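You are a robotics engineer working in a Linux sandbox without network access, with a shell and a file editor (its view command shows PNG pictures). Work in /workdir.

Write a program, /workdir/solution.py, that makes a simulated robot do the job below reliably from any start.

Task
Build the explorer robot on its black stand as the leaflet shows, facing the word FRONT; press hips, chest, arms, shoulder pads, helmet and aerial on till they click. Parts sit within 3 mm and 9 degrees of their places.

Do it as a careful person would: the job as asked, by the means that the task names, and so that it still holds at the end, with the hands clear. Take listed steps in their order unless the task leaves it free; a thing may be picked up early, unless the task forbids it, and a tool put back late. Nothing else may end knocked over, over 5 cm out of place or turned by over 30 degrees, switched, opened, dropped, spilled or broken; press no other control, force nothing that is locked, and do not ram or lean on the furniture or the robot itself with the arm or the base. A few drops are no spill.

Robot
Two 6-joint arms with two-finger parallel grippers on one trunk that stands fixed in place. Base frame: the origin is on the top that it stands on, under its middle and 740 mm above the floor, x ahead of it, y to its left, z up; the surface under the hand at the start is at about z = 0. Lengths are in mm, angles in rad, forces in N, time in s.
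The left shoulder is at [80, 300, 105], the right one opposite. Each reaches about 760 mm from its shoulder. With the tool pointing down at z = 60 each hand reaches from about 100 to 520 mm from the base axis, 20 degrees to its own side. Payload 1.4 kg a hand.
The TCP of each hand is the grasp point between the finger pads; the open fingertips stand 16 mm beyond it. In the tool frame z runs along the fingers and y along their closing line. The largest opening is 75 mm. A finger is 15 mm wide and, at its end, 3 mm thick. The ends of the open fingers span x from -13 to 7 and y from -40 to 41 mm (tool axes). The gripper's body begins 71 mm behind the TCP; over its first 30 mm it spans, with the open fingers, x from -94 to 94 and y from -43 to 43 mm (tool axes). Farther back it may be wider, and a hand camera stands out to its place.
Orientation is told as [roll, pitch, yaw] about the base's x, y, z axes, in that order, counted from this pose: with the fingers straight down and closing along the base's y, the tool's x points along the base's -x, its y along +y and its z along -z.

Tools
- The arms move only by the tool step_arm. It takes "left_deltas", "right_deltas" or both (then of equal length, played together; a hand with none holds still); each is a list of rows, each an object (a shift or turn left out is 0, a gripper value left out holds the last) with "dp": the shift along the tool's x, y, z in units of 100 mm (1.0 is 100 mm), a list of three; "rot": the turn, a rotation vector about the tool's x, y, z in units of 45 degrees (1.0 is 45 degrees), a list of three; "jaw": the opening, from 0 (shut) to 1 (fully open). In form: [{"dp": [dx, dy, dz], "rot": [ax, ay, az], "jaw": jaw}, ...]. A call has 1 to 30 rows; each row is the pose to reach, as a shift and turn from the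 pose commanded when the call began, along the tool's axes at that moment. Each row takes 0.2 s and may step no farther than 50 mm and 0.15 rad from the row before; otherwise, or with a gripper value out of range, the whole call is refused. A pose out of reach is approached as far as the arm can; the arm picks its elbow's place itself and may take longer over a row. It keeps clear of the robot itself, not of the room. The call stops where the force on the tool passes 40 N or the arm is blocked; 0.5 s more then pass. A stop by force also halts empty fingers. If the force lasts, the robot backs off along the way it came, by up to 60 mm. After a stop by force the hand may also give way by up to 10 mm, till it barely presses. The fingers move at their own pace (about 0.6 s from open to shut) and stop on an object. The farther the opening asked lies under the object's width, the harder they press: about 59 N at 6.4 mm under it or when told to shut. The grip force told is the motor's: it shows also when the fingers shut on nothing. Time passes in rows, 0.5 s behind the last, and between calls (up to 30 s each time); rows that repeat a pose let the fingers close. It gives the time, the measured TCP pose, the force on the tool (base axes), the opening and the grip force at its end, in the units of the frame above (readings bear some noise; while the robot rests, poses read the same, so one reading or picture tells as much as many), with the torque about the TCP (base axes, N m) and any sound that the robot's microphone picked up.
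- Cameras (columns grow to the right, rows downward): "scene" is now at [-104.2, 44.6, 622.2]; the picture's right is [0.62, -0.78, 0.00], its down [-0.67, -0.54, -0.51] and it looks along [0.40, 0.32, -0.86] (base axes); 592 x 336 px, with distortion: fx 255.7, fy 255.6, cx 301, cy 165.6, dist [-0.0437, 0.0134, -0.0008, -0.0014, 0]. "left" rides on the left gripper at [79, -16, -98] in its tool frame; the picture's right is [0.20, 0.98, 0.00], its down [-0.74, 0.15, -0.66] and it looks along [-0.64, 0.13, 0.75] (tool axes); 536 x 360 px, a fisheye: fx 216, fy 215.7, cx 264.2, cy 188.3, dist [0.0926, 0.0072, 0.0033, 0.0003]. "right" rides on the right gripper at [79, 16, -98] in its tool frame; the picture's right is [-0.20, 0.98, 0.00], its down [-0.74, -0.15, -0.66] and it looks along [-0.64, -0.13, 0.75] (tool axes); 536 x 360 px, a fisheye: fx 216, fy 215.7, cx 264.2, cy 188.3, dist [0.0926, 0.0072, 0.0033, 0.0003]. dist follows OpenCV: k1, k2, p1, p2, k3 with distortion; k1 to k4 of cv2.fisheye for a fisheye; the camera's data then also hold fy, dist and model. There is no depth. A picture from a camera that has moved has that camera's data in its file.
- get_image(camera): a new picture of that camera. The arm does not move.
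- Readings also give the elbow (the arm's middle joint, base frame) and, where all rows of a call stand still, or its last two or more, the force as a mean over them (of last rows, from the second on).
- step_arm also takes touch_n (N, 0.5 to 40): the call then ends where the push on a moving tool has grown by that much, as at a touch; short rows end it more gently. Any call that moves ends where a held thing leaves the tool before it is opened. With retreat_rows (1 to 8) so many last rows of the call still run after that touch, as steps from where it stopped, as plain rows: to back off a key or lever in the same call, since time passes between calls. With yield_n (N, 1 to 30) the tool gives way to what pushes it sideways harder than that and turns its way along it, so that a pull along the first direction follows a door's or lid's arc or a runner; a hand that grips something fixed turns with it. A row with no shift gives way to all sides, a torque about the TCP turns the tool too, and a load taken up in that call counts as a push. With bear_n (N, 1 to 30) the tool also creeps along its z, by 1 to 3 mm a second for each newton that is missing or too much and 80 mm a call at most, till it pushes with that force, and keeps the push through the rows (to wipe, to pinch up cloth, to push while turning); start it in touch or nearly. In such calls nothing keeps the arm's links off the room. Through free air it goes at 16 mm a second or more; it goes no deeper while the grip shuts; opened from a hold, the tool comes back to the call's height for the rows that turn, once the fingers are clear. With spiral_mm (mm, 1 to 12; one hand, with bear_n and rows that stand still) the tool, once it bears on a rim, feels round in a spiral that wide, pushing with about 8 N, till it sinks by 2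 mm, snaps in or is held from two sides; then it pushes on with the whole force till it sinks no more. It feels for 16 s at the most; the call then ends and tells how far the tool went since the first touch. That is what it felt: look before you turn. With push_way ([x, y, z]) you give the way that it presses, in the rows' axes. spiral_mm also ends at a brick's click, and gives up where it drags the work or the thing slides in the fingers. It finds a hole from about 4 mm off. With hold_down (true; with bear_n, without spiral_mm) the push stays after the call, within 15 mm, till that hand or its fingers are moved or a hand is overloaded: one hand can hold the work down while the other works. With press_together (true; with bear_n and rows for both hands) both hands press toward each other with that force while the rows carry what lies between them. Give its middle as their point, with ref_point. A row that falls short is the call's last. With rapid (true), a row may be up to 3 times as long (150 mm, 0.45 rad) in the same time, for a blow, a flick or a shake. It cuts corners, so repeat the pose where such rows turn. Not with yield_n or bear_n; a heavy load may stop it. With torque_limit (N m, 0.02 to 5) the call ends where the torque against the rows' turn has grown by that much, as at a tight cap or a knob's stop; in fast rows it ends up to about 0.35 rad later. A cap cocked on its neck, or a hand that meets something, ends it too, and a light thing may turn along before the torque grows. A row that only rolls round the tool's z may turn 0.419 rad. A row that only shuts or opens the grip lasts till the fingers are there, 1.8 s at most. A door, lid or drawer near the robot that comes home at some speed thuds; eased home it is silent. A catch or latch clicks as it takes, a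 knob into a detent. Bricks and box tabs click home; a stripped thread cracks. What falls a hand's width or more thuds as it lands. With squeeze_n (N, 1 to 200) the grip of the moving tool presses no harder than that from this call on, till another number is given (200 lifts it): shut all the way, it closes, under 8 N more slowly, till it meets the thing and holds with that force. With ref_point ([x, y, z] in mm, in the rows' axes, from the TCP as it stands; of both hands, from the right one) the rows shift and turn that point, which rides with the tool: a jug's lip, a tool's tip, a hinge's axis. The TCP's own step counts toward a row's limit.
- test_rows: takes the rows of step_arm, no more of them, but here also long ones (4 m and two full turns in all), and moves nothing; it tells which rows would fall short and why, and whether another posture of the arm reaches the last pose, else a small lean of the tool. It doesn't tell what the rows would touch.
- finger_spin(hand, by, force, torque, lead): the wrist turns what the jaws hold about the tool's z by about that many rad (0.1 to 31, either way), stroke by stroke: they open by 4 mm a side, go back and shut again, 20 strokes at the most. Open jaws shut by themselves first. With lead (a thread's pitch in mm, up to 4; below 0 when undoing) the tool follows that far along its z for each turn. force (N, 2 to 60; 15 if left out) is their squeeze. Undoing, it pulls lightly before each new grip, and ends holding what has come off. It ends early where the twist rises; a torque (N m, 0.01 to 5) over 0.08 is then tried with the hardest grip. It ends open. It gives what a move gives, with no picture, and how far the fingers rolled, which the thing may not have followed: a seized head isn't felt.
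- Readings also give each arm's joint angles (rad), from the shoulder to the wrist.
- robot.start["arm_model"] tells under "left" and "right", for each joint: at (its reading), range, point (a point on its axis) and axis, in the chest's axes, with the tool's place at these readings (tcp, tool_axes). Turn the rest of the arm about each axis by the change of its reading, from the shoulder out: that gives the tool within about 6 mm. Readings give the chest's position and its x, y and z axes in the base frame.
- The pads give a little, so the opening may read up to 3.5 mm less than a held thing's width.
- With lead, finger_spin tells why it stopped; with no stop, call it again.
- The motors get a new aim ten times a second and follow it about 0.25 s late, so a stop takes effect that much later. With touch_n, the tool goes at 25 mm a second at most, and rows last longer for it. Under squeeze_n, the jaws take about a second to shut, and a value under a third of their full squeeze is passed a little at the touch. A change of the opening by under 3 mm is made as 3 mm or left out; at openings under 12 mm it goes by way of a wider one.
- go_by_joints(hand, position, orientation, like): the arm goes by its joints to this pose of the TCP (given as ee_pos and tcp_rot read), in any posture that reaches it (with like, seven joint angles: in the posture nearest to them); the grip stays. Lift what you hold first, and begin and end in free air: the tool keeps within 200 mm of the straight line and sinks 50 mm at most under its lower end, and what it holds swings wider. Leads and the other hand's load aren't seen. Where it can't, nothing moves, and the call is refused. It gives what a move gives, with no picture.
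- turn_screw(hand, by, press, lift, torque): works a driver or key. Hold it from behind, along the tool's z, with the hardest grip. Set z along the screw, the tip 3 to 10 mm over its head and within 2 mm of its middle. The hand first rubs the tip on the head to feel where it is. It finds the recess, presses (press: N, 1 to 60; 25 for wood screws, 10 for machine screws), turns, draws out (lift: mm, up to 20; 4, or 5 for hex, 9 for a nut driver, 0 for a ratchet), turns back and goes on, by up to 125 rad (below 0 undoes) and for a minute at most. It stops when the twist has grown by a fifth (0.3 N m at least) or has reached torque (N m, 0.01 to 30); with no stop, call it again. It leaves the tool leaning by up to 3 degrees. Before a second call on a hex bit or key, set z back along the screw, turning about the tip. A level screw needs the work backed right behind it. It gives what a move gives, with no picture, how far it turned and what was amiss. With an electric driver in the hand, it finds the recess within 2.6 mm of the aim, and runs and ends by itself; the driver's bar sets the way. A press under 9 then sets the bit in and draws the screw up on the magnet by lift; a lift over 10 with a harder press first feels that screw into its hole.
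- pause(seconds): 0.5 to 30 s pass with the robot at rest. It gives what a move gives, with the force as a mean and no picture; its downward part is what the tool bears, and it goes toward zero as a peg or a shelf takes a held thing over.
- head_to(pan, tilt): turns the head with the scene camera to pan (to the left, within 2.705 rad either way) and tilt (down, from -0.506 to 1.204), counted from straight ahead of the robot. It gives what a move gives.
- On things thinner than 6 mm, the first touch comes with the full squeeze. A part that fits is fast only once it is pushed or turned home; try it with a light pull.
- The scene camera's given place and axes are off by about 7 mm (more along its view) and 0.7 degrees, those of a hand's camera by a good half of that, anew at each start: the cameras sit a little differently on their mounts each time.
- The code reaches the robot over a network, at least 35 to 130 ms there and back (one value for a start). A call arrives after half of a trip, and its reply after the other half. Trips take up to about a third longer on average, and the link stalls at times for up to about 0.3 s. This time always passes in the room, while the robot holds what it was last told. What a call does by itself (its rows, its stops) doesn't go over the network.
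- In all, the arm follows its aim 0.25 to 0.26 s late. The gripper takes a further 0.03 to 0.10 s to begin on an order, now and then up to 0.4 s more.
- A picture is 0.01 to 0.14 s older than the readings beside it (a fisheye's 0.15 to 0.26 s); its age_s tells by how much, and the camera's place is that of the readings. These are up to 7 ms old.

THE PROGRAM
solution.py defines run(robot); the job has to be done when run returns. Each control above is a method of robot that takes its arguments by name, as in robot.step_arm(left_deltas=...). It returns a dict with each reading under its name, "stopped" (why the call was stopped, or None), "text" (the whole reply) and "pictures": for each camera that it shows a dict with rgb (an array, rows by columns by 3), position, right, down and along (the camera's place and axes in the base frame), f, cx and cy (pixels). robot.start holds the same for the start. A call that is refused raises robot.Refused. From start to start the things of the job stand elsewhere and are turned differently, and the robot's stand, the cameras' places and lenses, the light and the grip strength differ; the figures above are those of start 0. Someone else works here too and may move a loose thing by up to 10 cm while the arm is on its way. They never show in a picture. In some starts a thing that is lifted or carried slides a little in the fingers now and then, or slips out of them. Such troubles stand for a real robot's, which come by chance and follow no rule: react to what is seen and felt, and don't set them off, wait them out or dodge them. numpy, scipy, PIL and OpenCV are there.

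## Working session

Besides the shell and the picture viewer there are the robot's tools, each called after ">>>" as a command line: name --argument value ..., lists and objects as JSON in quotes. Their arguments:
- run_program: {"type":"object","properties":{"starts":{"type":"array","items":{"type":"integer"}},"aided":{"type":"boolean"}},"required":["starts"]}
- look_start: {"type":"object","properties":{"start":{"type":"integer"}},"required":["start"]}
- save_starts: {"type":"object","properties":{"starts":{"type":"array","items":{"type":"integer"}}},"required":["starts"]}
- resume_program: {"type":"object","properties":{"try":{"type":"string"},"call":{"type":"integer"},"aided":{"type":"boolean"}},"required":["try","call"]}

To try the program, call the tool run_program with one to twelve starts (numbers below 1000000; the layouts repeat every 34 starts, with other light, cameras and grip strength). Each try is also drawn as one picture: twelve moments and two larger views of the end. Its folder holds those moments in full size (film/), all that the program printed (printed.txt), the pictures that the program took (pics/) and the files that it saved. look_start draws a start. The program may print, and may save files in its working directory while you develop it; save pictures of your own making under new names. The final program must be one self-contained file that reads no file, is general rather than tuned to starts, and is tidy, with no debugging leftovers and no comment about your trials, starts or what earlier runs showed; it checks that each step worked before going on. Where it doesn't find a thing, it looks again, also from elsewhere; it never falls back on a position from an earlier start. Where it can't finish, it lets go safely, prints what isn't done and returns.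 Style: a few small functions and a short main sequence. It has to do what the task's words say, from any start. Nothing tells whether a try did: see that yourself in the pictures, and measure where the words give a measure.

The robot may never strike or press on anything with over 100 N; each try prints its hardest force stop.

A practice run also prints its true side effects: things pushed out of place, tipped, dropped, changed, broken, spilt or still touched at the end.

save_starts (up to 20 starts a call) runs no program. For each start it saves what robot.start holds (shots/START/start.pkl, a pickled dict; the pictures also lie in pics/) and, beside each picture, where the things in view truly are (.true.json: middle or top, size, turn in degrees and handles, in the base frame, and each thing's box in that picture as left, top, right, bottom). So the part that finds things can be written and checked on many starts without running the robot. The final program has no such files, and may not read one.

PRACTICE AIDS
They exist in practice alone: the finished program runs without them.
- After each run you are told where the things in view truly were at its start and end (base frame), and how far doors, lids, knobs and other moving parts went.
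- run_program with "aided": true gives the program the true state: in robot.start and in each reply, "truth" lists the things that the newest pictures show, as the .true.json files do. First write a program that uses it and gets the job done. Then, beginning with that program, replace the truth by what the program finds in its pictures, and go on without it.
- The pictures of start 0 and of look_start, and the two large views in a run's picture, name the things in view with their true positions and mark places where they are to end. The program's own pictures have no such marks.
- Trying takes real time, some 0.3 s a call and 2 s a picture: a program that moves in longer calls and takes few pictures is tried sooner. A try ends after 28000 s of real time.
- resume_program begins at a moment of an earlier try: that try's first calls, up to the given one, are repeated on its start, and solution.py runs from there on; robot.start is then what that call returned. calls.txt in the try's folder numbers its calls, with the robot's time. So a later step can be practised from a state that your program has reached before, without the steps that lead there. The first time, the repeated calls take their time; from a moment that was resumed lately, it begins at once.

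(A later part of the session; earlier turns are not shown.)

```bash
cd /workdir && cat arm.py shapes.py devrun.py devsol.py st.py
```

```text
from scene import *

STIFFNESS = np.array([90, 90, 90, 10, 10, 10]) * 1e3
OPEN = 75.0

class Trouble(Exception):
    """A step went wrong in a way that calls for a fresh look."""

def friction(q):
    """How far each joint trails its command; it grows with the weight that the joint bears."""
    return np.array([.0035, .001, .002, .009, .009, .01]) + np.abs(weight_lever(q)) * [0, 4.6e-5, 4.4e-5, 7e-5, 7e-5, 0]

def between(A, B, step=8.0):
    """Poses on the straight way from A (left out) to B."""
    d = difference(B, A)
    n = int(max(np.linalg.norm(d[:3]) / step, np.linalg.norm(d[3:]) * 150 / step)) + 1
    return [shifted(A, d * k / n) for k in range(1, n + 1)]

def raised(q, height):
    """Joint angles with the tool brought up to a height, leaning as it must."""
    goal = np.r_[fk(q)[:2, 3], height]
    for _ in range(12 if height > fk(q)[2, 3] else 0):
        J, e = jac(q), goal - fk(q)[:3, 3]
        free = np.diag(np.clip(np.minimum(q - LIMITS[:, 0], LIMITS[:, 1] - q) * 4 - .3, .01, 1))
        A = np.vstack([J[:3], J[3:] * 40]) @ free
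        d = free @ np.linalg.solve(A.T @ A + 300 * np.eye(6), A.T @ np.r_[e * 40 / max(40, np.linalg.norm(e)), 0, 0, 0])
        q = np.clip(q + d, LIMITS[:, 0] + .05, LIMITS[:, 1] - .05)
    return q

class Arm:
    """The left arm: moves in joint space with its friction allowed for, and knows from the mat where it truly is."""

    def __init__(self, robot):
        self.robot, self.mat, self.fix = robot, None, np.eye(4)
        self.snaps, self.pops, self.shunned = 0, 0, []
        self.read(robot.start)
        self.cal = Calibration(inv(read_pose(robot.start)) @ Picture(robot.start["pictures"]["left"]).told)
        self.opening, self.side, self.sag = OPEN, np.zeros(6), np.array([0, 0, .005, -.002, 0, 0])
        self.take_over()

    def listen(self, reply):
        """Counts the clicks of joints that go home, and the pops of those that come apart."""
        heard = reply.get("heard") or ""
        self.snaps, self.pops = self.snaps + heard.count("snap"), self.pops + heard.count("pop")
        return reply

    def read(self, reply):
        self.reply, self.q, self.width = self.listen(reply), ik(read_pose(reply)), reply["left_width"]
        if np.isnan(self.q).any():
            self.q = np.delete(reply["left_joint angles"], 2)

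    def take_over(self):
        """Makes the present pose the commanded one, so that later rows count from a known pose."""
        self.aim = self.q.copy()
        T = fk(self.aim)
        with suppress(self.robot.Refused):
            self.read(self.robot.go_by_joints(hand="left", position=T[:3, 3].tolist(),
                                              orientation=Rot.from_matrix(T[:3, :3] @ DOWN).as_euler("xyz").tolist()))

    def send(self, aims, opening=None, **how):
        """Commands joint angles, one row each."""
        rows = [self.aim]
        for aim in aims:
            aim, last = np.clip(aim, LIMITS[:, 0] + .003, LIMITS[:, 1] - .003), rows[-1]
            for n in range(1, 99):
                poses = [fk(last + (aim - last) * k / n) for k in range(n + 1)]
                steps = np.array([difference(a, b) for a, b in zip(poses, poses[1:])])
                gentle = min(aim[2], last[2]) > .65 or abs(aim[2] - last[2]) < .035 * n
                if gentle and np.linalg.norm(steps[:, :3], axis=1).max() < 48 and np.linalg.norm(steps[:, 3:], axis=1).max() < .145:
                    break
            rows += [last + (aim - last) * k / n for k in range(1, n + 1)]
        self.opening = self.opening if opening is None else float(np.clip(opening, 0, OPEN))
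        for first in range(1, len(rows), 30):
            part = rows[first:first + 30]
            deltas = [inv(fk(self.aim)) @ fk(q) for q in part]
            self.read(self.robot.step_arm(left_deltas=[
                {"dp": (D[:3, 3] / 100).tolist(), "rot": (rotvec(D) * 4 / np.pi).tolist(), "jaw": self.opening / OPEN} for D in deltas], **how))
            self.aim = part[-1]
            why = self.reply["stopped"] or ("reach" in self.reply["text"] and "a pose was out of reach")
            if why:
                self.take_over()
                raise Trouble(why)

    def follow(self, path, opening=None, rest=2, driven=1):
        """Runs through joint angles, the command of each driven joint ahead of it by the friction."""
        aims, last = [], self.q
        for q in path:
            self.side = np.clip(self.side + (q - last) / .002, -1, 1)
            aims.append(q + self.side * friction(q) * driven - self.sag); last = q
        self.send(aims + aims[-1:] * rest, opening)

    def tool(self, q=None):
        return self.fix @ self.cal.tool(self.q if q is None else q, self.side * .01)

    def joints(self, T):
        return self.cal.joints(inv(self.fix) @ T, self.side * .01)

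    def slide(self, T, step=8.0, **how):
        """Moves the tool straight to T."""
        path = [self.joints(U) for U in between(self.tool(), T, step)]
        if min(margin(q) for q in path) <= 0:
            raise Trouble("a straight move is out of reach")
        self.follow(path, **how)

    def creep(self, T):
        """Moves the tool straight to T; then the base and the shoulder make up for what the fingertips are off."""
        self.slide(T, 6)
        for _ in range(3):
            J = self.cal.trunk()[:3, :3] @ jac(self.q, FINGERTIP)[:3] * [1, 1, 0, 0, 0, 0]
            short = np.linalg.pinv(J) @ (apply(T, FINGERTIP) - apply(self.tool(), FINGERTIP))
            way = np.sign(short) * (np.abs(short) > .003)
            if not way.any():
                return
            slip = np.maximum(0, .6 * friction(self.q) - way * (self.aim - self.slack()))
            self.send([self.aim + way * (np.minimum(np.abs(short), .015) + slip)] * 3)

    def strays(self):
        """Whether the arm, in free air, stands farther from its command than friction explains."""
        return self.q[2] > .55 and (np.abs(self.slack() - self.aim) - friction(self.q)).max() > .03

    def rise(self, height, step=8.0):
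        """Lifts the tool straight up; where the arm cannot do so, it leans as it must."""
        T = lifted(self.tool(), height)
        if margin(self.joints(T)) > .02:
            return self.slide(T, step)
        self.follow([raised(self.q, fk(self.q)[2, 3] + height * k / 4) for k in range(1, 5)])

    def slack(self):
        """The command under which every joint stays where it is, in the middle of its friction."""
        return self.q - self.sag

    def steer(self, point, shifts):
        """Carries a point of the tool through small shifts, by the shoulder and two wrist joints alone."""
        driven = np.array([0, 1, 0, 1, 1, 0])
        J = self.cal.trunk()[:3, :3] @ jac(self.q, point)[:3] * driven
        self.follow(self.q + np.array(shifts) @ np.linalg.pinv(J).T, driven=driven)

    def outward(self):
        """The level direction from the arm's base to its hand."""
        return unit((self.tool()[:3, 3] - apply(self.cal.trunk(), BASE)) * [1, 1, 0])

    def push(self, base, point, force):
        """Commands the arm beyond base by as much as it takes to bear on a point with this force."""
        self.send([base + jac(self.q, point)[:3].T @ (force @ self.cal.trunk()[:3, :3]) / STIFFNESS] * 2)

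    def jaw(self, opening, squeeze=200):
        self.send([self.slack()] * (2 if squeeze > 50 else 10), opening, squeeze_n=squeeze)

    def dislike(self, poses):
        """A cost for tool poses like those that have just gone wrong."""
        return sum((4 * np.exp(-(((poses - T) * [6, 6, 6, .03]) ** 2).sum((1, 2)) / 4) for T in self.shunned), np.zeros(len(poses)))

    def holds(self):
        return self.reply["left_gripper_force"] > 15 and self.width > self.opening + 1.5

    def snap(self):
        """A picture with the arm's state."""
        pic = Picture(self.listen(self.robot.get_image(camera="left"))["pictures"]["left"])
        pic.q, pic.push, pic.width, pic.grid = self.q, self.side * .01, self.width, None
        return pic

    def expect(self, pic):
        return self.cal.camera(pic.q, self.cal.terms(pic.q, pic.push))[0]

    def set_pose(self, pic, C):
        pic.pose, pic.tool = C, C @ inv(self.cal.mount())
        pic.blockers = [(gripper(round(pic.width) + 1), pic.tool)]
        tint(pic, self.mat_colour)

    def calibrate(self, pics):
        """Learns the arm's errors from a round of pictures, the surest first. Gives those whose pose the grid told."""
        seed = max(pics, key=lambda pic: len(ridges(pic)[0]))
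        self.mat = find_mat(seed, self.expect(seed))
        self.mat_colour = np.median(np.vstack([pic.rgb[matmask(pic) > 0] for pic in pics]), 0)
        left, done = list(pics), []
        while left:
            for pic in left:
                pic.grid = pic.grid or grid_pose(pic, self.expect(pic), self.mat)
            options = [(unwrap(self.cal, pic, self.mat), pic) for pic in left if pic.grid and (done or pic is seed)]
            options = [(lead, C, pic) for (C, misfit, lead), pic in options if misfit < 100]
            if not options:
                break
            _, C, pic = max(options, key=lambda o: o[0])
            pic.pose = C
            self.cal.learn(pic.q, pic.push, C, pic.grid[1])
            left.remove(pic); done.append(pic)
        self.fit_fingers(pics)
        for pic in done:
            self.set_pose(pic, pic.pose)
        return done

    def look(self):
        """A picture whose pose is taken from the mat's grid where that shows, which also improves the calibration."""
        pic = self.snap()
        C = self.expect(pic)
        pic.grid = grid_pose(pic, C, self.mat)
        if pic.grid:
            U, misfit, lead = unwrap(self.cal, pic, self.mat)
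            pic.info = misfit, lead
            if misfit < 150 and lead > 15:
                cov = pic.grid[1]
                C = shifted(U, cov @ np.linalg.solve(cov + 4 * NOISE, difference(C, U)))
                self.cal.learn(pic.q, pic.push, U, cov)
        self.set_pose(pic, C)
        self.fix = pic.tool @ inv(self.cal.tool(pic.q, pic.push))
        return pic

    def fit_fingers(self, pics):
        """Finds where the camera truly sits on the hand from the fingers in its pictures."""
        views = []
        for pic in pics:
            view = copy.copy(pic); view.pose, view.blockers, view.tints = self.cal.mount0, (), None
            view.own = Shape(*finger_solids(max(pic.width, .1), 4)); views.append(view)
        T = np.eye(4)
        for span in (12, 4):
            T = search(views[0].own, T, views, np.eye(6)[:3], [span] * 3)
        T, share, _ = refine(views[0].own, T, views, np.diag([.01] * 3 + [3e5] * 3))
        self.cal.pin_mount(inv(T) @ self.cal.mount0)
        return share
from calib import *

# Each paint's tint on an upright face (log red/green, log blue/green, log brightness, all against the mat's colour)
# and how far hue and brightness stray from that.
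TINTS = {"white": (0, -.03, .3, .07, .4), "grey": (-.04, -.02, -.15, .07, .35), "black": (-.03, .02, -.85, .08, .35),
         "purple": (.44, .7, -.2, .2, .6), "orange": (.52, -.58, -.25, .17, .6), "blue": (-.68, .19, -.3, .16, .6),
         "yellow": (.14, -.92, 0, .18, .6), "green": (-.27, -.56, -.25, .13, .6), "mat": (-.32, -.09, -.7, .07, .5),
         "wood": (.13, -.22, -.05, .055, .6), "visor": (-.5, .2, -.6, .3, .5), "hole": (0, 0, -1.3, .3, .6), "any": (0, 0, 0, 9, 9)}
PAINTS, PALETTE = list(TINTS), np.float32(list(TINTS.values()))
MAT, WOOD, HOLE, ANY = (PAINTS.index(name) for name in ("mat", "wood", "hole", "any"))

def likeness(tints, paint, rise=None):
    """From 0 to 1, how like a paint the tints are; rise is the upward part of the face's normal, if that is known."""
    p = PALETTE[paint]
    shade = tints[..., 2] - p[..., 2] - .55 * (.5 if rise is None else rise)
    d = ((tints[..., 0] - p[..., 0]) ** 2 + (tints[..., 1] - p[..., 1]) ** 2) / p[..., 3] ** 2
    return (1 + (d + (shade / p[..., 4]) ** 2 * (.3 if rise is None else 1)) / 6) ** -2

def tint(pic, mat_colour):
    logs = np.log(cv2.GaussianBlur(pic.rgb, (0, 0), .7) / mat_colour * [.7, 1, .9] + .08)
    red, blue = logs[..., 0] - logs[..., 1], logs[..., 2] - logs[..., 1]
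    red = np.where(pic.rgb[..., 0] > 245, np.maximum(red, np.minimum(-.6 * blue, .13)), red)
    pic.tints = np.dstack([red, blue, logs.mean(-1)]).astype(np.float32)

def ring(z, wx, wy, c=0.0, x=0.0, y=0.0):
    """Corners of a level rectangle, cut off by c."""
    a, b = wx / 2, wy / 2
    return [(x + i * u, y + j * v, z) for u, v in ([(a - c, b), (a, b - c)] if c else [(a, b)]) for i in (-1, 1) for j in (-1, 1)]

def disc(z, d, x=0.0, y=0.0):
    return [(x + d / 2 * np.cos(a), y + d / 2 * np.sin(a), z) for a in np.arange(16) * np.pi / 8]

def block(z0, z1, *size, **at):
    return ring(z0, *size, **at) + ring(z1, *size, **at)

def rod(z0, z1, d, **at):
    return disc(z0, d, **at) + disc(z1, d, **at)

def peg(z0, z1, w, tip, **at):
    return block(z0, z1 - tip, w, w, **at) + ring(z1, w - 2 * tip * .6, w - 2 * tip * .6, **at)

class Shape:
    """A union of painted convex solids."""

    def __init__(self, *solids):
        self.solids = solids
        self.points = np.vstack([p for _, p in solids]).astype(float)
        planes, first, paint, edges, start = [], [], [], [], 0
        for name, points in solids:
            hull = ConvexHull(points)
            alike = (np.abs(hull.equations[:, None] - hull.equations) < [.02, .02, .02, .3]).all(-1)
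            faces, face = np.unique(alike.argmax(1), return_inverse=True)
            for i, corners in enumerate(hull.simplices):
                for k, j in enumerate(hull.neighbors[i]):
                    if face[i] < face[j]:
                        edges.append([*np.delete(corners, k) + start, face[i] + len(planes), face[j] + len(planes)])
            first.append(len(planes)); planes += list(hull.equations[faces]); paint += [PAINTS.index(name)] * len(faces)
            start += len(points)
        self.planes, self.first, self.paint, self.edges = map(np.array, (planes, first, paint, edges))
        self.solid = np.searchsorted(self.first, np.arange(len(planes)), "right") - 1
        self.low, self.high = self.points.min(0), self.points.max(0)
        ends = self.points[self.edges[:, :2]]
        dots = np.vstack([np.linspace(a, b, int(np.linalg.norm(b - a) / 7) + 2) for a, b in ends])
        self.dots = dots[np.unique(np.rint(dots / 3), axis=0, return_index=True)[1]]
        self.middle, self.radius = (self.low + self.high) / 2, np.linalg.norm(self.high - self.low) / 2

    def cast(self, T, origin, rays):
        """Distance along each ray to the shape standing at T (inf for a miss), and the face that it meets."""
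        o, r = (origin - T[:3, 3]) @ T[:3, :3], rays @ T[:3, :3]
        reach, face = np.full(len(r), np.inf), np.zeros(len(r), int)
        v = self.middle - o
        near = np.nonzero(v @ v - np.maximum(r @ v, 0) ** 2 < self.radius ** 2)[0]
        if len(near):
            slope = (r[near] @ self.planes[:, :3].T).astype(np.float32) + np.float32(1e-9)
            t = -(self.planes[:, :3] @ o + self.planes[:, 3]).astype(np.float32) / slope
            enter = np.where(slope < 0, t, -np.inf)
            a = np.maximum.reduceat(enter, self.first, 1)
            a[(a > np.minimum.reduceat(np.where(slope > 0, t, np.inf), self.first, 1)) | (a < 0)] = np.inf
            reach[near] = a.min(1)
            face[near] = np.where(self.solid == a.argmin(1)[:, None], enter, -np.inf).argmax(1)
        return reach, face

    def gap(self, T, points):
        """How far points lie outside the shape (at least); below zero inside."""
        local = (points - T[:3, 3]) @ T[:3, :3]
        return np.maximum.reduceat(local @ self.planes[:, :3].T + self.planes[:, 3], self.first, -1).min(-1)

FINGER = [(14.7, -3.8, 6.3, .1, 2.6), (8.7, -11, 6.1, .3, 3.8), (-6.3, -23.3, 6, .6, 5.9), (-23.3, -33.7, 8.6, .5, 9.1),
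          (-46.3, -51, 9.4, 1.1, 17.4), (-63, -56, 11, 1, 24)]

FINGERTIP = np.array([1, 0, 14.7])

def finger_solids(width, count):
    cuts = [[[(x, s * (width / 2 + gap + t), z) for x in (a, b) for t in (0, thick)] for z, a, b, gap, thick in FINGER] for s in (-1, 1)]
    return [("any", c[k] + c[k + 1]) for c in cuts for k in range(count)]

@lru_cache(100)
def gripper(width):
    """The fingers at an opening, and the body behind them, in the tool frame."""
    return Shape(*finger_solids(width, 5), ("any", block(-100, -63, 106, max(86, width + 50), x=-41)))

LENS = pose(np.array([[.203, -.738, -.643], [.979, .153, .133], [0, -.657, .754]]), (79, -16, -98))
WRIST = Shape(("any", apply(LENS, np.array(block(-24, 3, 24, 24)))), ("any", block(-135, -100, 76, 30, x=34, y=-16)),
              ("any", rod(-200, -100, 78, x=-44)))
OTHER_HAND = Shape(("any", rod(-30, 320, 200)))
BODY = Shape(("any", rod(0, 60, 132, x=60, y=300)), ("any", rod(60, 165, 148, x=60, y=300)),
              ("any", block(0, 4, 76, 216, x=50, y=300)), ("any", rod(0, 600, 120, x=-12, y=-8)))
import sys, os, json, pickle, time, traceback
sys.path.insert(0,'/workdir')
from job import *
np.set_printoptions(precision=2,suppress=True,linewidth=200)
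KINDS={'purple boot':BOOT,'white shin':SHIN,'grey thigh':THIGH,'black waist':WAIST,'blue air tank':TANK,'grey backpack':BACKPACK,'flag':FLAG,'yellow lantern':LANTERN,
 'white hip block':HIPS,'purple chest':CHEST,'orange shoulder pad':PAD,'white helmet':HELMET,'orange aerial':AERIAL,'figure stand':STAND}
LEAF=LEAFLET
def from_truth(n):
    out=[]
    for t in json.load(open(f'/workdir/runs/007_start{n}/truth.json')):
        k=KINDS.get(t['name'])
        if t['name']=='white arm': k=LEFT_ARM if t['centre'][0]<330 else RIGHT_ARM
        yaw=t['yaw']
        if k is None and t['name']!='leaflet': continue
        if t['name']=='leaflet': k=LEAF; yaw=t['yaw']
        R=rz(np.radians(yaw)); T=pose(R,np.array(t['centre'])-R@k.shape.middle); T[2,3]=t['foot_top_z'][0]
        out.append(Thing(k,T))
        if k is LANTERN: out.append(Thing(RACK,pose(R,[*(np.array(t['centre'])+R@[0,32,0])[:2],0])))
    return out
class Logger:
    def __init__(s,robot): s.r=robot; s.Refused=robot.Refused; s.start=robot.start; s.log=[]
    def __getattr__(s,name):
        f=getattr(s.r,name)
        def g(**kw):
            r=f(**kw); s.log.append((name,kw,{k:v for k,v in r.items() if k!='pictures'})); return r
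        return g
ALL={k.name:k for k in list(globals().values()) if isinstance(k,Kind)}
class Pk(pickle.Pickler):
    def persistent_id(s,o):
        if isinstance(o,Kind): return ('k',o.name)
        if isinstance(o,Shape):
            for k in ALL.values():
                if k.shape is o: return ('s',k.name)
        if isinstance(o,Logger): return ('r',0)
class Un(pickle.Unpickler):
    def persistent_load(s,i): return s.robot if i[0]=='r' else ALL[i[1]] if i[0]=='k' else ALL[i[1]].shape
SHOTS=[]; CUR={}; T0=time.time()
_look=Arm.look
def logged(self):
    job=CUR['job']; p=_look(self); c=copy.copy(p); c.rgb=p.rgb.astype(np.uint8); c.tints=None
    SHOTS.append((c,[(t.kind.name,t.pose.copy()) for t in job.things],job.held and job.held.kind.name,job.in_hand,len(job.arm.robot.log))); return p
Arm.look=logged
def save_state(job,step):
    Pk(open(f'state{step}.pkl','wb')).dump(job); print('%d %s (call %d) wall %d cpu %d'%(step,STEPS[step][0].name,len(job.arm.robot.log)+CUR.get('base',0),time.time()-T0,time.process_time()))
def resume(robot,run,step,base):
    start=os.getcwd().split('_')[-1]
    u=Un(open(f'/workdir/runs/{run:03d}_{start}/state{step}.pkl','rb')); u.robot=Logger(robot); job=CUR['job']=u.load(); CUR['base']=base; return job
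def setup(robot):
    job=CUR['job']=Job(Logger(robot))
    job.first_survey()
    return job
def gauge(job,truth):
    t=next(t for t in truth if t['name']=='figure stand'); R=rz(np.radians(t['yaw'])); T=pose(R,np.array(t['centre'])-R@STAND.shape.middle); T[2,3]=0
    return T@inv(job.all(STAND)[0].pose)
def drive(robot,first=0,last=20,res=None):
    go(resume(robot,*res) if res else setup(robot),first,last)
def go(job,first,last):
    try:
        for step in range(first,last):
            save_state(job,step)
            if not job.complete(step): break
        if last==20: job.leave()
    except Exception: traceback.print_exc(file=sys.stdout)
    finish(job); print(' '*1500)
def finish(job):
    pickle.dump((SHOTS,job.arm.robot.log),open('log.pkl','wb'))
import sys; sys.path.insert(0,'/workdir')
from devrun import *
def run(robot): drive(robot)
from show import *
def state(run,start,step):
    u=Un(open(f'/workdir/runs/{run:03d}_start{start}/state{step}.pkl','rb')); u.robot=None; job=CUR['job']=u.load(); job.arm.shunned=[]; job.other_hand=getattr(job,'other_hand',pose(p=(299,-241,150))); return job
def listing(job):
    for t in job.things:
        if t not in job.built: print('  ',t.kind.name,t.pose[:3,3].round(0),'up',t.pose[2,:3].round(1),'yaw %d'%np.degrees(np.arctan2(t.pose[1,0],t.pose[0,0])),'az/r %d %d'%job.bearing(t.middle))
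lean=lambda T:round(np.degrees(np.arctan2(-T[2,0],-T[2,2])))
def tellplan(p,T=None): print(p and ('cost %.1f w %d'%(p.cost,p.width),p.goal is not None and p.goal[:3,3].round(),p.first[:3,3].round()))
def final(run,start,step,k=-1):
    job=state(run,start,step); shots,log=loadrun(run,start)
    job.things=list(job.built)
    for n,T in shots[k][1]:
        if not any(t.kind.name==n and np.linalg.norm(t.pose[:3,3]-T[:3,3])<8 for t in job.built): job.things.append(Thing(ALL[n],T))
    return job,shots,log
def live(job,shot):
    p=copy.copy(shot[0]); p.rgb=p.rgb.astype(np.float32); tint(p,job.arm.mat_colour); p.blockers=p.blockers[:1]; return p
```

```bash
cd /workdir && cat parts.py scene.py
```

```text
from fit import *

RACK_FLOOR = 4.0
SLANT = [unit(X + Y), unit(X - Y)]

class Kind:
    """A sort of part: its shape, and where it can be gripped as (point, closing axis, width, drawback)."""

    def __init__(self, name, solids, grips=(), turns=1, mouth=0, lean=0):
        self.name, self.shape, self.grips, self.turns = name, Shape(*solids), grips, turns
        self.mouth, self.round = np.array([0, 0, mouth]), turns > 4
        self.lean = moved(np.eye(4), np.r_[0, 0, 0, 0, lean, 0], self.mouth)
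        self.spins = [pose(rz(2 * np.pi * k / turns)) for k in range(turns)]
        self.paints = np.setdiff1d(self.shape.paint, [HOLE])

    @cached_property
    def inside(self):
        """Points that fill the part."""
        points = np.random.default_rng(0).uniform(self.shape.low, self.shape.high, (20000, 3))
        return points[self.shape.gap(np.eye(4), points) < 0]

    @cached_property
    def centre(self):
        return self.inside.mean(0) * ([0, 0, 1] if self.round else 1)

    def tilted(self, T, axis):
        """The part, resting at T, tilted about an axis by most of what would tip it over."""
        poses = [moved(T, np.r_[0 * Z, axis * a], apply(T, self.centre)) for a in np.radians(range(0, 72, 3))]
        rises = [-apply(U, self.shape.points)[:, 2].min() for U in poses]
        k = int(.75 * np.argmax(np.diff(rises, append=-9) < 0))
        return lifted(poses[k], rises[k])

    @cached_property
    def rests(self):
        """The poses in which it can lie on the table, each with how far it may tip from there."""
        shape, centre, found = self.shape, self.centre, []
        for normal in ConvexHull(shape.points).equations[:, :3]:
            R = Rot.align_vectors([-Z], [normal])[0].as_matrix()
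            points = (shape.points - centre) @ R.T
            height = -points[:, 2].min()
            foot = ConvexHull(points[points[:, 2] < .4 - height, :2], qhull_options="QJ")
            lean = -foot.equations[:, 2].max() / height
            if lean > .02:
                found.append((-lean, len(found), pose(R, (0, 0, height) - R @ centre * Z)))
        rests = []
        for lean, _, T in sorted(found):
            if all(T[2, :3] @ S[:3, :3] @ U[2, :3] < .965 for U, _ in rests for S in self.spins):
                rests.append((T, -lean))
        return rests

class Thing:
    def __init__(self, kind, T):
        self.kind, self.shape, self.pose = kind, kind.shape, T

    @property
    def middle(self):
        return apply(self.pose, self.shape.middle)

    @property
    def upright(self):
        return self.pose[2, 2] > .97

    @property
    def freedom(self):
        """How firmly a fit is held to the thing's pose: one that lies, or stands in a hole, may lean."""
        return STANDING if self.upright and self.pose[2, 3] < 2 else LEANING

def socket(z, width):
    return "hole", block(z, z + .05, width, width)

def bore(z, width, **at):
    return "hole", rod(z, z + .05, width, **at)

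def arm_kind(name, s):
    x = s * 18.2
    return Kind(name, [("white", block(63, 75, 17, 16.6, x=s * .5)), ("white", block(18, 75, 18, 18, 1.4, x=x)),
                       ("white", block(0, 18, 20, 45, 3.3, x=x, y=-11.5)), ("grey", block(0, 22, 20, 20, 2.6, x=x, y=-44)),
                       socket(75, 7.9), bore(22, 8.6, x=x, y=-44)],
                [((s * 6, 0, 68), Y, 18, 0), ((x, 0, 62), Y, 18, 1), ((s * 9.6, 0, 69), X, 35, 1), ((x, 0, 40), Y, 18, 4)], mouth=63, lean=-s * .06)

BOOT = Kind("boot", [("purple", block(0, 8.8, 28, 44, 3, y=-4) + ring(16, 24, 26, 2.5, y=1)),
                     ("grey", block(0, 4.8, 22, 9.3, 2, y=-29.4) + ring(8.8, 22, 3.2, 1.5, y=-27.8)), socket(16, 10.3)],
            [((0, 0, 7), X, 28, 0), ((0, -8, 6), Y, 52, 8)])
KNEE = [(s * w / 2, y, z) for z, w, out in ((24, 9, -15), (33, 17.5, -20.6), (43.6, 12.4, -15.7)) for y in (out, -11.5) for s in (-1, 1)]
SHIN = Kind("shin", [("white", ring(0, 28, 29, 4) + ring(15.5, 28, 31, 4, y=1) + ring(44, 22.3, 23.4, 3.2)), ("purple", KNEE), socket(44, 10.3)],
            [((0, 0, 14), X, 28, 0), ((0, 1, 12), Y, 31, 6)])
THIGH = Kind("thigh", [("grey", ring(0, 22, 22, 4) + ring(18, 26, 26, 4) + ring(36, 22, 22, 4)), socket(36, 10.3)],
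             [((0, 0, 18), X, 26, 0), ((0, 0, 18), Y, 26, 0)], 4)
HIPS = Kind("hips", [("white", block(0, 12, 68, 28, 4) + ring(20, 58.5, 26.4, 4)), ("white", peg(20, 50, 11.6, 2.5)),
                     ("orange", block(2, 16.5, 15.6, 6, y=-14.6))],
            [((0, -1.8, 10), Y, 31.6, 0), ((0, 0, 33), X, 11.6, 1), ((0, 0, 33), Y, 11.6, 1)])
WAIST = Kind("waist", [("black", ring(0, 30, 22, 4) + ring(8, 34, 26, 4) + ring(16, 30, 22, 4)), socket(16, 12.3)],
             [((0, 0, 8), X, 34, 0), ((0, 0, 8), Y, 26, 0)], 2)
CHEST = Kind("chest", [("purple", ring(0, 45.5, 30, 4) + ring(26, 60, 36, 5, y=-1) + ring(46, 56, 30, 5)), ("grey", peg(46, 58, 9.6, 2.4)),
                       ("white", block(20, 35.5, 23.5, 6, y=-18.1)), ("grey", block(6, 12, 24, 28, y=30)), ("grey", peg(12, 24.5, 7.2, 2.5, y=32.3))]
             + [("grey", solid) for s in (-1, 1) for solid in (block(14, 30, 19, 20, x=s * 36.8), peg(30, 53.7, 7.1, 2.4, x=s * 39))],
             [((0, -2, 30), Y, 38, 0), ((0, 0, 55), X, 9.6, 3), ((0, 0, 55), Y, 9.6, 3), ((38, 0, 24), Y, 20, 6), ((-38, 0, 24), Y, 20, 6),
              ((0, 34, 9), X, 24, 6), ((0, 0, 5), X, 51, 8)])
RIGHT_ARM, LEFT_ARM = arm_kind("right arm", -1), arm_kind("left arm", 1)
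PAD = Kind("shoulder pad", [("orange", block(0, 10, 20, 28, 3) + ring(16, 14.3, 18.5, 3))], [((0, 0, 7), X, 20, 0), ((0, 0, 7), Y, 28, 0)], 2)
BACKPACK = Kind("backpack", [("grey", block(0, 22, 59, 24, 4)), bore(22, 16.8, x=18), bore(22, 16.8, x=-18)],
                [((0, 0, 14), X, 59, 0), ((0, 0, 14), Y, 24, 0), ((0, 6, 16), X, 59, 1), ((0, -6, 16), X, 59, 1)], 2)
TANK = Kind("tank", [("blue", disc(0, 13.5) + rod(1.3, 36.2, 16) + disc(42.2, 9.2)), ("grey", rod(42.2, 46, 5))], [((0, 0, 32), X, 16, 0), ((0, 0, 23), Z, 46, 6)], 24)
HELMET = Kind("helmet", [("white", ring(0, 24.3, 24.3, 4.3) + block(8, 23, 32, 30, 4.7) + ring(30, 22.4, 22.4, 4.4)), ("white", peg(30, 38.4, 6.1, 2)),
                         ("visor", block(11.2, 20, 22, 5, y=-14.6))],
              [((0, 0, 15), X, 32, 0), ((0, -1, 15), Y, 32, 0)] + [((0, 0, 15), axis, 37.2, 4) for axis in SLANT])
RODS = [[(s * x, y, z) for x, z in ((8.2, 7.6), (5.6, 10), (23.9, 24.8), (21.3, 27.4)) for y in (-2.1, 2.1)] for s in (-1, 1)]
AERIAL = Kind("aerial", [("orange", block(0, 13.6, 16, 16, 2))] + [("orange", solid) for solid in RODS],
              [((0, 0, 8), Y, 16, 0), ((0, 0, 14.5), Y, 16, 1), ((0, 0, 24.8), X, 47.8, 12)], 2)
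FLAG = Kind("flag", [("grey", rod(0, 88, 8)), ("green", [(x, y, z) for y in (-.5, .5) for x, z in ((4, 63), (4, 86), (32, 74.5))])],
            [((0, 0, 48), rz(a) @ X, 8, 0) for a in np.radians(range(0, 180, 15))])
LANTERN = Kind("lantern", [("black", rod(0, 26.7, 7.8)), ("yellow", rod(26.7, 44, 14)), ("yellow", disc(44, 14) + rod(52.4, 57, 22))],
               [((0, 0, 36), X, 14, 1), ((0, 0, 55), X, 22, 0)], 24)
STAND = Kind("stand", [("black", ring(0, 132, 96, 17, y=-4) + ring(16, 124.4, 88.4, 15, y=-4))] + [("grey", peg(16, 124.2, 9.5, 3, x=x)) for x in (-21, 21)])
LEAFLET = Kind("leaflet", [("white", [(x, y, z) for x in (-210, 210) for y, z in ((-96, 0), (96, 0), (50, 265), (45, 265))])])
RACK = Kind("rack", [("black", block(0, 20, 28, 96, 3)), bore(20, 9.4, y=32), bore(20, 9.4, y=-32)], turns=2)

# The leaflet's steps: the part's kind, the step that carries it (None: the stand), its seat on that,
# how far above the seat it begins to engage, and whether it clicks.
STEPS = [(BOOT, None, (-21, 0, 16), 108, False), (BOOT, None, (21, 0, 16), 108, False),
         (SHIN, None, (-21, 0, 32), 92, False), (SHIN, None, (21, 0, 32), 92, False),
         (THIGH, None, (-21, 0, 76), 48, False), (THIGH, None, (21, 0, 76), 48, False),
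         (HIPS, None, (0, 0, 112.5), 11.7, True), (WAIST, 6, (0, 0, 19.6), 30.4, False), (CHEST, 6, (0, 0, 36), 14, True),
         (RIGHT_ARM, 8, (-39, 0, -32), 22.7, True), (LEFT_ARM, 8, (39, 0, -32), 22.7, True),
         (PAD, 8, (-39, 0, 43), 10.7, True), (PAD, 8, (39, 0, 43), 10.7, True),
         (BACKPACK, 8, (0, 32.3, 12), 12.5, False), (TANK, 13, (-18, 0, 6), 16, False), (TANK, 13, (18, 0, 6), 16, False),
         (HELMET, 8, (0, 0, 46), 12, True), (AERIAL, 16, (0, 0, 30), 8.4, True),
         (FLAG, 9, (-18.2, -44, 4), 18, False), (LANTERN, 10, (18.2, -44, 4), 18, False)]
from parts import *


def pixels_over(pic, shape, T, most=np.inf):
    """The pixels (about most of them at the most) that a shape covers: place, distance, face, and the area that each stands for."""
    corners = pic.project(apply(T, shape.dots))
    low, high = np.maximum(corners.min(0), 0), np.minimum(corners.max(0), np.array(pic.rgb.shape[1::-1]) - 1)
    step = max(1, np.sqrt(np.maximum(high - low, 0).prod() / most))
    uv = np.stack(np.meshgrid(*[np.arange(np.ceil(a), b, step) for a, b in zip(low, high)]), -1).reshape(-1, 2)
    reach, face = shape.cast(T, pic.pose[:3, 3], pic.rays(uv) @ pic.pose[:3, :3].T)
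    hit = reach < np.inf
    return uv[hit], reach[hit], face[hit], step ** 2

class View:
    """A picture with what is known in it: for each pixel how far off the known thing is, and how well it or the table explains the tint."""

    def __init__(self, pic, known):
        self.pic = pic
        self.explained = np.maximum(likeness(pic.tints, MAT, 1), likeness(pic.tints, WOOD, 1))
        y, x = np.indices(self.explained.shape)
        self.depth = np.where(np.hypot(x - pic.centre[0], y - pic.centre[1]) > 1.2 * pic.focal[0], 0, 1e4).astype(np.float32)
        self.depth[[0, -1]] = self.depth[:, [0, -1]] = 0
        for shape, T in [*pic.blockers, *known]:
            self.cover(shape, T)

    def cover(self, shape, T):
        uv, reach, face, _ = pixels_over(self.pic, shape, T)
        x, y = uv.astype(int).T
        front = reach < self.depth[y, x]
        x, y, face = x[front], y[front], face[front]
        self.explained[y, x] = likeness(self.pic.tints[y, x], shape.paint[face], shape.planes[face, :3] @ T[2, :3])
        depth = np.full_like(self.depth, 1e4)
        depth[y, x] = reach[front]
        self.depth = np.minimum(self.depth, cv2.erode(depth, np.ones((5, 5), np.uint8)))

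    def index(self, uv):
        return tuple(np.clip(np.rint(uv[..., k]).astype(int), 0, self.depth.shape[1 - k] - 1) for k in (1, 0))

    def sees(self, points):
        """Whether nothing known hides the points, and their pixels."""
        at = self.index(self.pic.project(points))
        return self.depth[at] > np.linalg.norm(points - self.pic.pose[:3, 3], axis=-1), at

    def gain(self, shape, T, shifts=np.zeros((1, 3)), most=300):
        """For each shift of a shape: how many pixels' worth it explains that nothing else does, and how many of its pixels show."""
        uv, reach, face, area = pixels_over(self.pic, shape, T, most)
        middle = apply(T, shape.middle)
        at = self.index(uv + (self.pic.project(middle + shifts) - self.pic.project(middle))[:, None])
        shown = (self.depth[at] > reach) * area
        like = likeness(self.pic.tints[at], shape.paint[face], shape.planes[face, :3] @ T[2, :3])
        return np.array([(shown * (like - self.explained[at])).sum(1), shown.sum(1)])

def slid(shape, T, views, span, steps=6, most=300):
    """The level shift of T, within span, that explains the views best: gain and pose."""
    shifts = np.array([(x, y, 0) for x in range(-steps, steps + 1) for y in range(-steps, steps + 1)]) * span / steps
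    gain = sum(view.gain(shape, T, shifts, most)[0] for view in views)
    return gain.max(), pose(p=shifts[gain.argmax()]) @ T

def spun(T, angle, pivot):
    return moved(T, np.r_[0, 0, 0, 0, 0, angle], pivot)

def match(kinds, place, views, known, span, fallen):
    """The thing of one of these kinds that best explains the views about a place, and how well its pixels and edges agree."""
    rough = []
    for kind in kinds:
        for rest, _ in kind.rests if fallen else [(np.eye(4), 1)]:
            foot = apply(rest, kind.shape.dots)
            foot = foot[foot[:, 2] < 10].mean(0) * [1, 1, 0]
            tries = [slid(kind.shape, pose(rz(yaw), place * [1, 1, 0]) @ pose(p=-foot) @ rest, views[:4], span, 5, 200)
                     for yaw in np.radians(np.arange(0, 360 / (kind.turns if rest[2, 2] > .99 else 1), 18))]
            rough += [(gain, T, kind) for k, (gain, T) in enumerate(tries) if gain >= max(tries[k - 1][0], tries[k + 1 - len(tries)][0])]
    rough.sort(key=lambda option: -option[0])
    likely = [Thing(kind, T) for gain, T, kind in rough if gain > .7 * rough[0][0] > 0]
    likely = [t for t in likely if t.upright][:3 if fallen else 5] + [t for t in likely if not t.upright][:5]
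    if not likely:
        return None, 0
    thing = max(likely, key=lambda t: settle(t, views, known, span / 4)[0] * (1.15 if t.upright else 1))
    return thing, settle_any_way(thing, views, known, 3)

def settle_any_way(thing, views, known, span):
    """Like settle, but also tries the quarter turns that would make the thing look different. Gives how well the best agrees."""
    count = 4 // min(thing.kind.turns, 4) if thing.upright else 1
    twins = [Thing(thing.kind, thing.pose @ pose(rz(k * np.pi / 2))) for k in range(count)]
    fits = np.array([settle(twin, views, known, span) for twin in twins])
    best = (fits[:, 0] * np.r_[1.02, np.ones(count - 1)]).argmax()
    thing.pose = twins[best].pose
    return fits[best, 1]

def settle(thing, views, known, span):
    """Fits a thing that stands about where it is thought to. Gives its gain, and how well its pixels and edges agree."""
    shape, pics = thing.shape, [view.pic for view in views]
    T = max([slid(shape, spun(thing.pose, a, thing.middle), views, span, 4) for a in (-.14, 0, .14)], key=lambda r: r[0])[1]
    others = in_the_way(known, shape, T, pics)
    thing.pose, share, _ = refine(shape, search(shape, T, pics, LEVEL, (4, 4, .2), others, steps=4), pics, thing.freedom, others)
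    gain, area = sum(view.gain(shape, thing.pose, most=1500)[:, 0] for view in views)
    return gain * (share + .3), gain / (area + 1) * share

def in_the_way(known, shape, T, pics):
    """Those of the known shapes that may hide this one in the pictures."""
    way = np.vstack([np.linspace(pic.pose[:3, 3], apply(T, shape.middle), 20) for pic in pics])
    return [(other, U) for other, U in known if other is not BODY and other.gap(U, way).min() < shape.radius]

class Scene:
    """Finds things in a set of posed pictures, one after the other, at the spots where no picture shows the table."""
    CELL = 3.0

    def __init__(self, pics, known):
        self.known = list(known)
        self.views = [View(pic, known) for pic in pics]
        x, y = np.meshgrid(np.arange(0, 860, self.CELL), np.arange(-210, 860, self.CELL))
        self.cells = np.dstack([x, y, np.full_like(x, 6)])

    def add(self, thing):
        self.known.append((thing.shape, thing.pose))
        for view in self.views:
            view.cover(thing.shape, thing.pose)
        return thing

    def unexplained(self):
        """For each cell, how sure the pictures are that something unknown stands there."""
        sights = [(view, *view.sees(self.cells)) for view in self.views]
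        filled = np.min([np.where(shown, 1 - view.explained[at], 1) for view, shown, at in sights], 0)
        return filled * (sum(shown for _, shown, _ in sights) > (len(sights) > 3))

    def spots(self, size, count):
        """The middles of unexplained patches of about this size, the clearest first."""
        known, untried = None, np.hypot(*(self.cells[..., :2] - [60, 300]).T).T < 780
        for _ in range(count):
            if known != len(self.known):
                known, filled = len(self.known), self.unexplained()
                clear = cv2.GaussianBlur(filled, (0, 0), size / 5 / self.CELL) - 1.5 * cv2.GaussianBlur(filled, (0, 0), (size + 25) / self.CELL)
            if (clear * untried).max() < .15:
                return
            place = self.cells.reshape(-1, 3)[(clear * untried).argmax()]
            yield place
            if known == len(self.known):
                untried &= np.linalg.norm(self.cells - place, axis=-1) > 25

    def views_of(self, place):
        around = place + np.array([[0, 0, 0], [12, 0, 10], [-12, 0, 10], [0, 12, 10], [0, -12, 10]])
        worth = [view.sees(around)[0].mean() ** 2 / np.linalg.norm(view.pic.pose[:3, 3] - place) for view in self.views]
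        return [self.views[k] for k in np.argsort(worth)[:-7:-1] if worth[k] > 0]

    def confirms(self, thing, things):
        """Whether the thing still stands about where it did; its pose is measured anew."""
        twin, views = Thing(thing.kind, thing.pose), self.views_of(thing.middle)
        others = [(t.shape, t.pose) for t in things if t is not thing]
        quality = settle(twin, views, others, 5)[1] if views else 1
        if DEBUG: print('    confirm', thing.kind.name, round(quality, 3))
        if quality > .07:
            thing.pose = twin.pose
        return quality > .07

    def find(self, kinds, size=22, tries=60, fallen=False):
        """Looks for one thing for each kind in the list; gives those that it finds."""
        missing, found, doubtful = list(kinds), [], []
        for place in self.spots(size, tries if kinds else 0):
            views = self.views_of(place)
            tints = np.vstack([view.pic.tints[view.sees(place + [[0, 0, 0], [0, 0, 8]])[1]] for view in views])[:, None]
            likely = [kind for kind in dict.fromkeys(missing) if likeness(tints, kind.paints).max(1).mean() > .2]
            thing, quality = match(likely, place, views, self.known, size, fallen)
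            if DEBUG: print('   ', place[:2], len(views), len(likely), thing and thing.kind.name, round(quality, 3))
            if quality > .09:
                missing.remove(thing.kind); found.append(self.add(thing))
            elif quality > .05:
                doubtful.append((thing, views))
            if not missing:
                return found
        for thing, views in doubtful:
            if thing.kind in missing and len(views) > min(2, len(self.views) - 1) and settle(thing, views, self.known, 4)[1] > .065:
                missing.remove(thing.kind); found.append(self.add(thing))
        return found

    def find_among(self, kind, poses):
        """Looks for a thing that can only have about one of these poses."""
        views = self.views_of(np.mean([apply(T, kind.shape.middle) for T in poses], 0))
        thing = Thing(kind, max(poses, key=lambda T: slid(kind.shape, T, views, 2, 1, 600)[0]) if views else None)
        quality = settle(thing, views, self.known, 1)[1] if views else 0
        if DEBUG: print('   ', kind.name, round(quality, 3))
        return [self.add(thing)] if quality > .06 else []

    def find_leaflet(self, stand):
        """The leaflet stands behind the stand: its foot is the straight edge of a wide unexplained patch."""
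        filled = self.unexplained().astype(np.float32)
        inside = [(x, -84, 0) for x in range(-200, 201, 20)]
        outside = [(x, -108, 0) for x in range(-220, 221, 20)] + [(x, y, 0) for x in (-228, 228) for y in (-92, -86)] * 2
        shifts = np.array([(x, y, 0) for x in range(-200, 201, 6) for y in range(140, 380, 5)])
        best = []
        for turn_by in np.radians(range(-16, 17, 2)):
            at = lambda points: apply(stand.pose, shifts[:, None] + np.array(points) @ rz(turn_by).T)[..., :2]
            level = lambda points: sample(filled, (at(points) - self.cells[0, 0, :2]) / self.CELL).mean(1)
            score = level(inside) - level(outside)
            best.append((score.max(), turn_by, tuple(shifts[score.argmax()])))
        score, turn_by, shift = max(best)
        pics, T = [view.pic for view in self.views], stand.pose @ pose(rz(turn_by), shift)
        for span in (24, 8):
            T = search(LEAFLET.shape, T, pics, LEVEL @ np.kron(np.eye(2), T[:3, :3].T), (span, span / 2, span / 600), [(stand.shape, stand.pose)])
        T, share, _ = refine(LEAFLET.shape, T, pics, STANDING, [(stand.shape, stand.pose)])
        if DEBUG: print('leaflet', score, share)
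        return [self.add(Thing(LEAFLET, T))] if score > .5 else []
DEBUG = False
```

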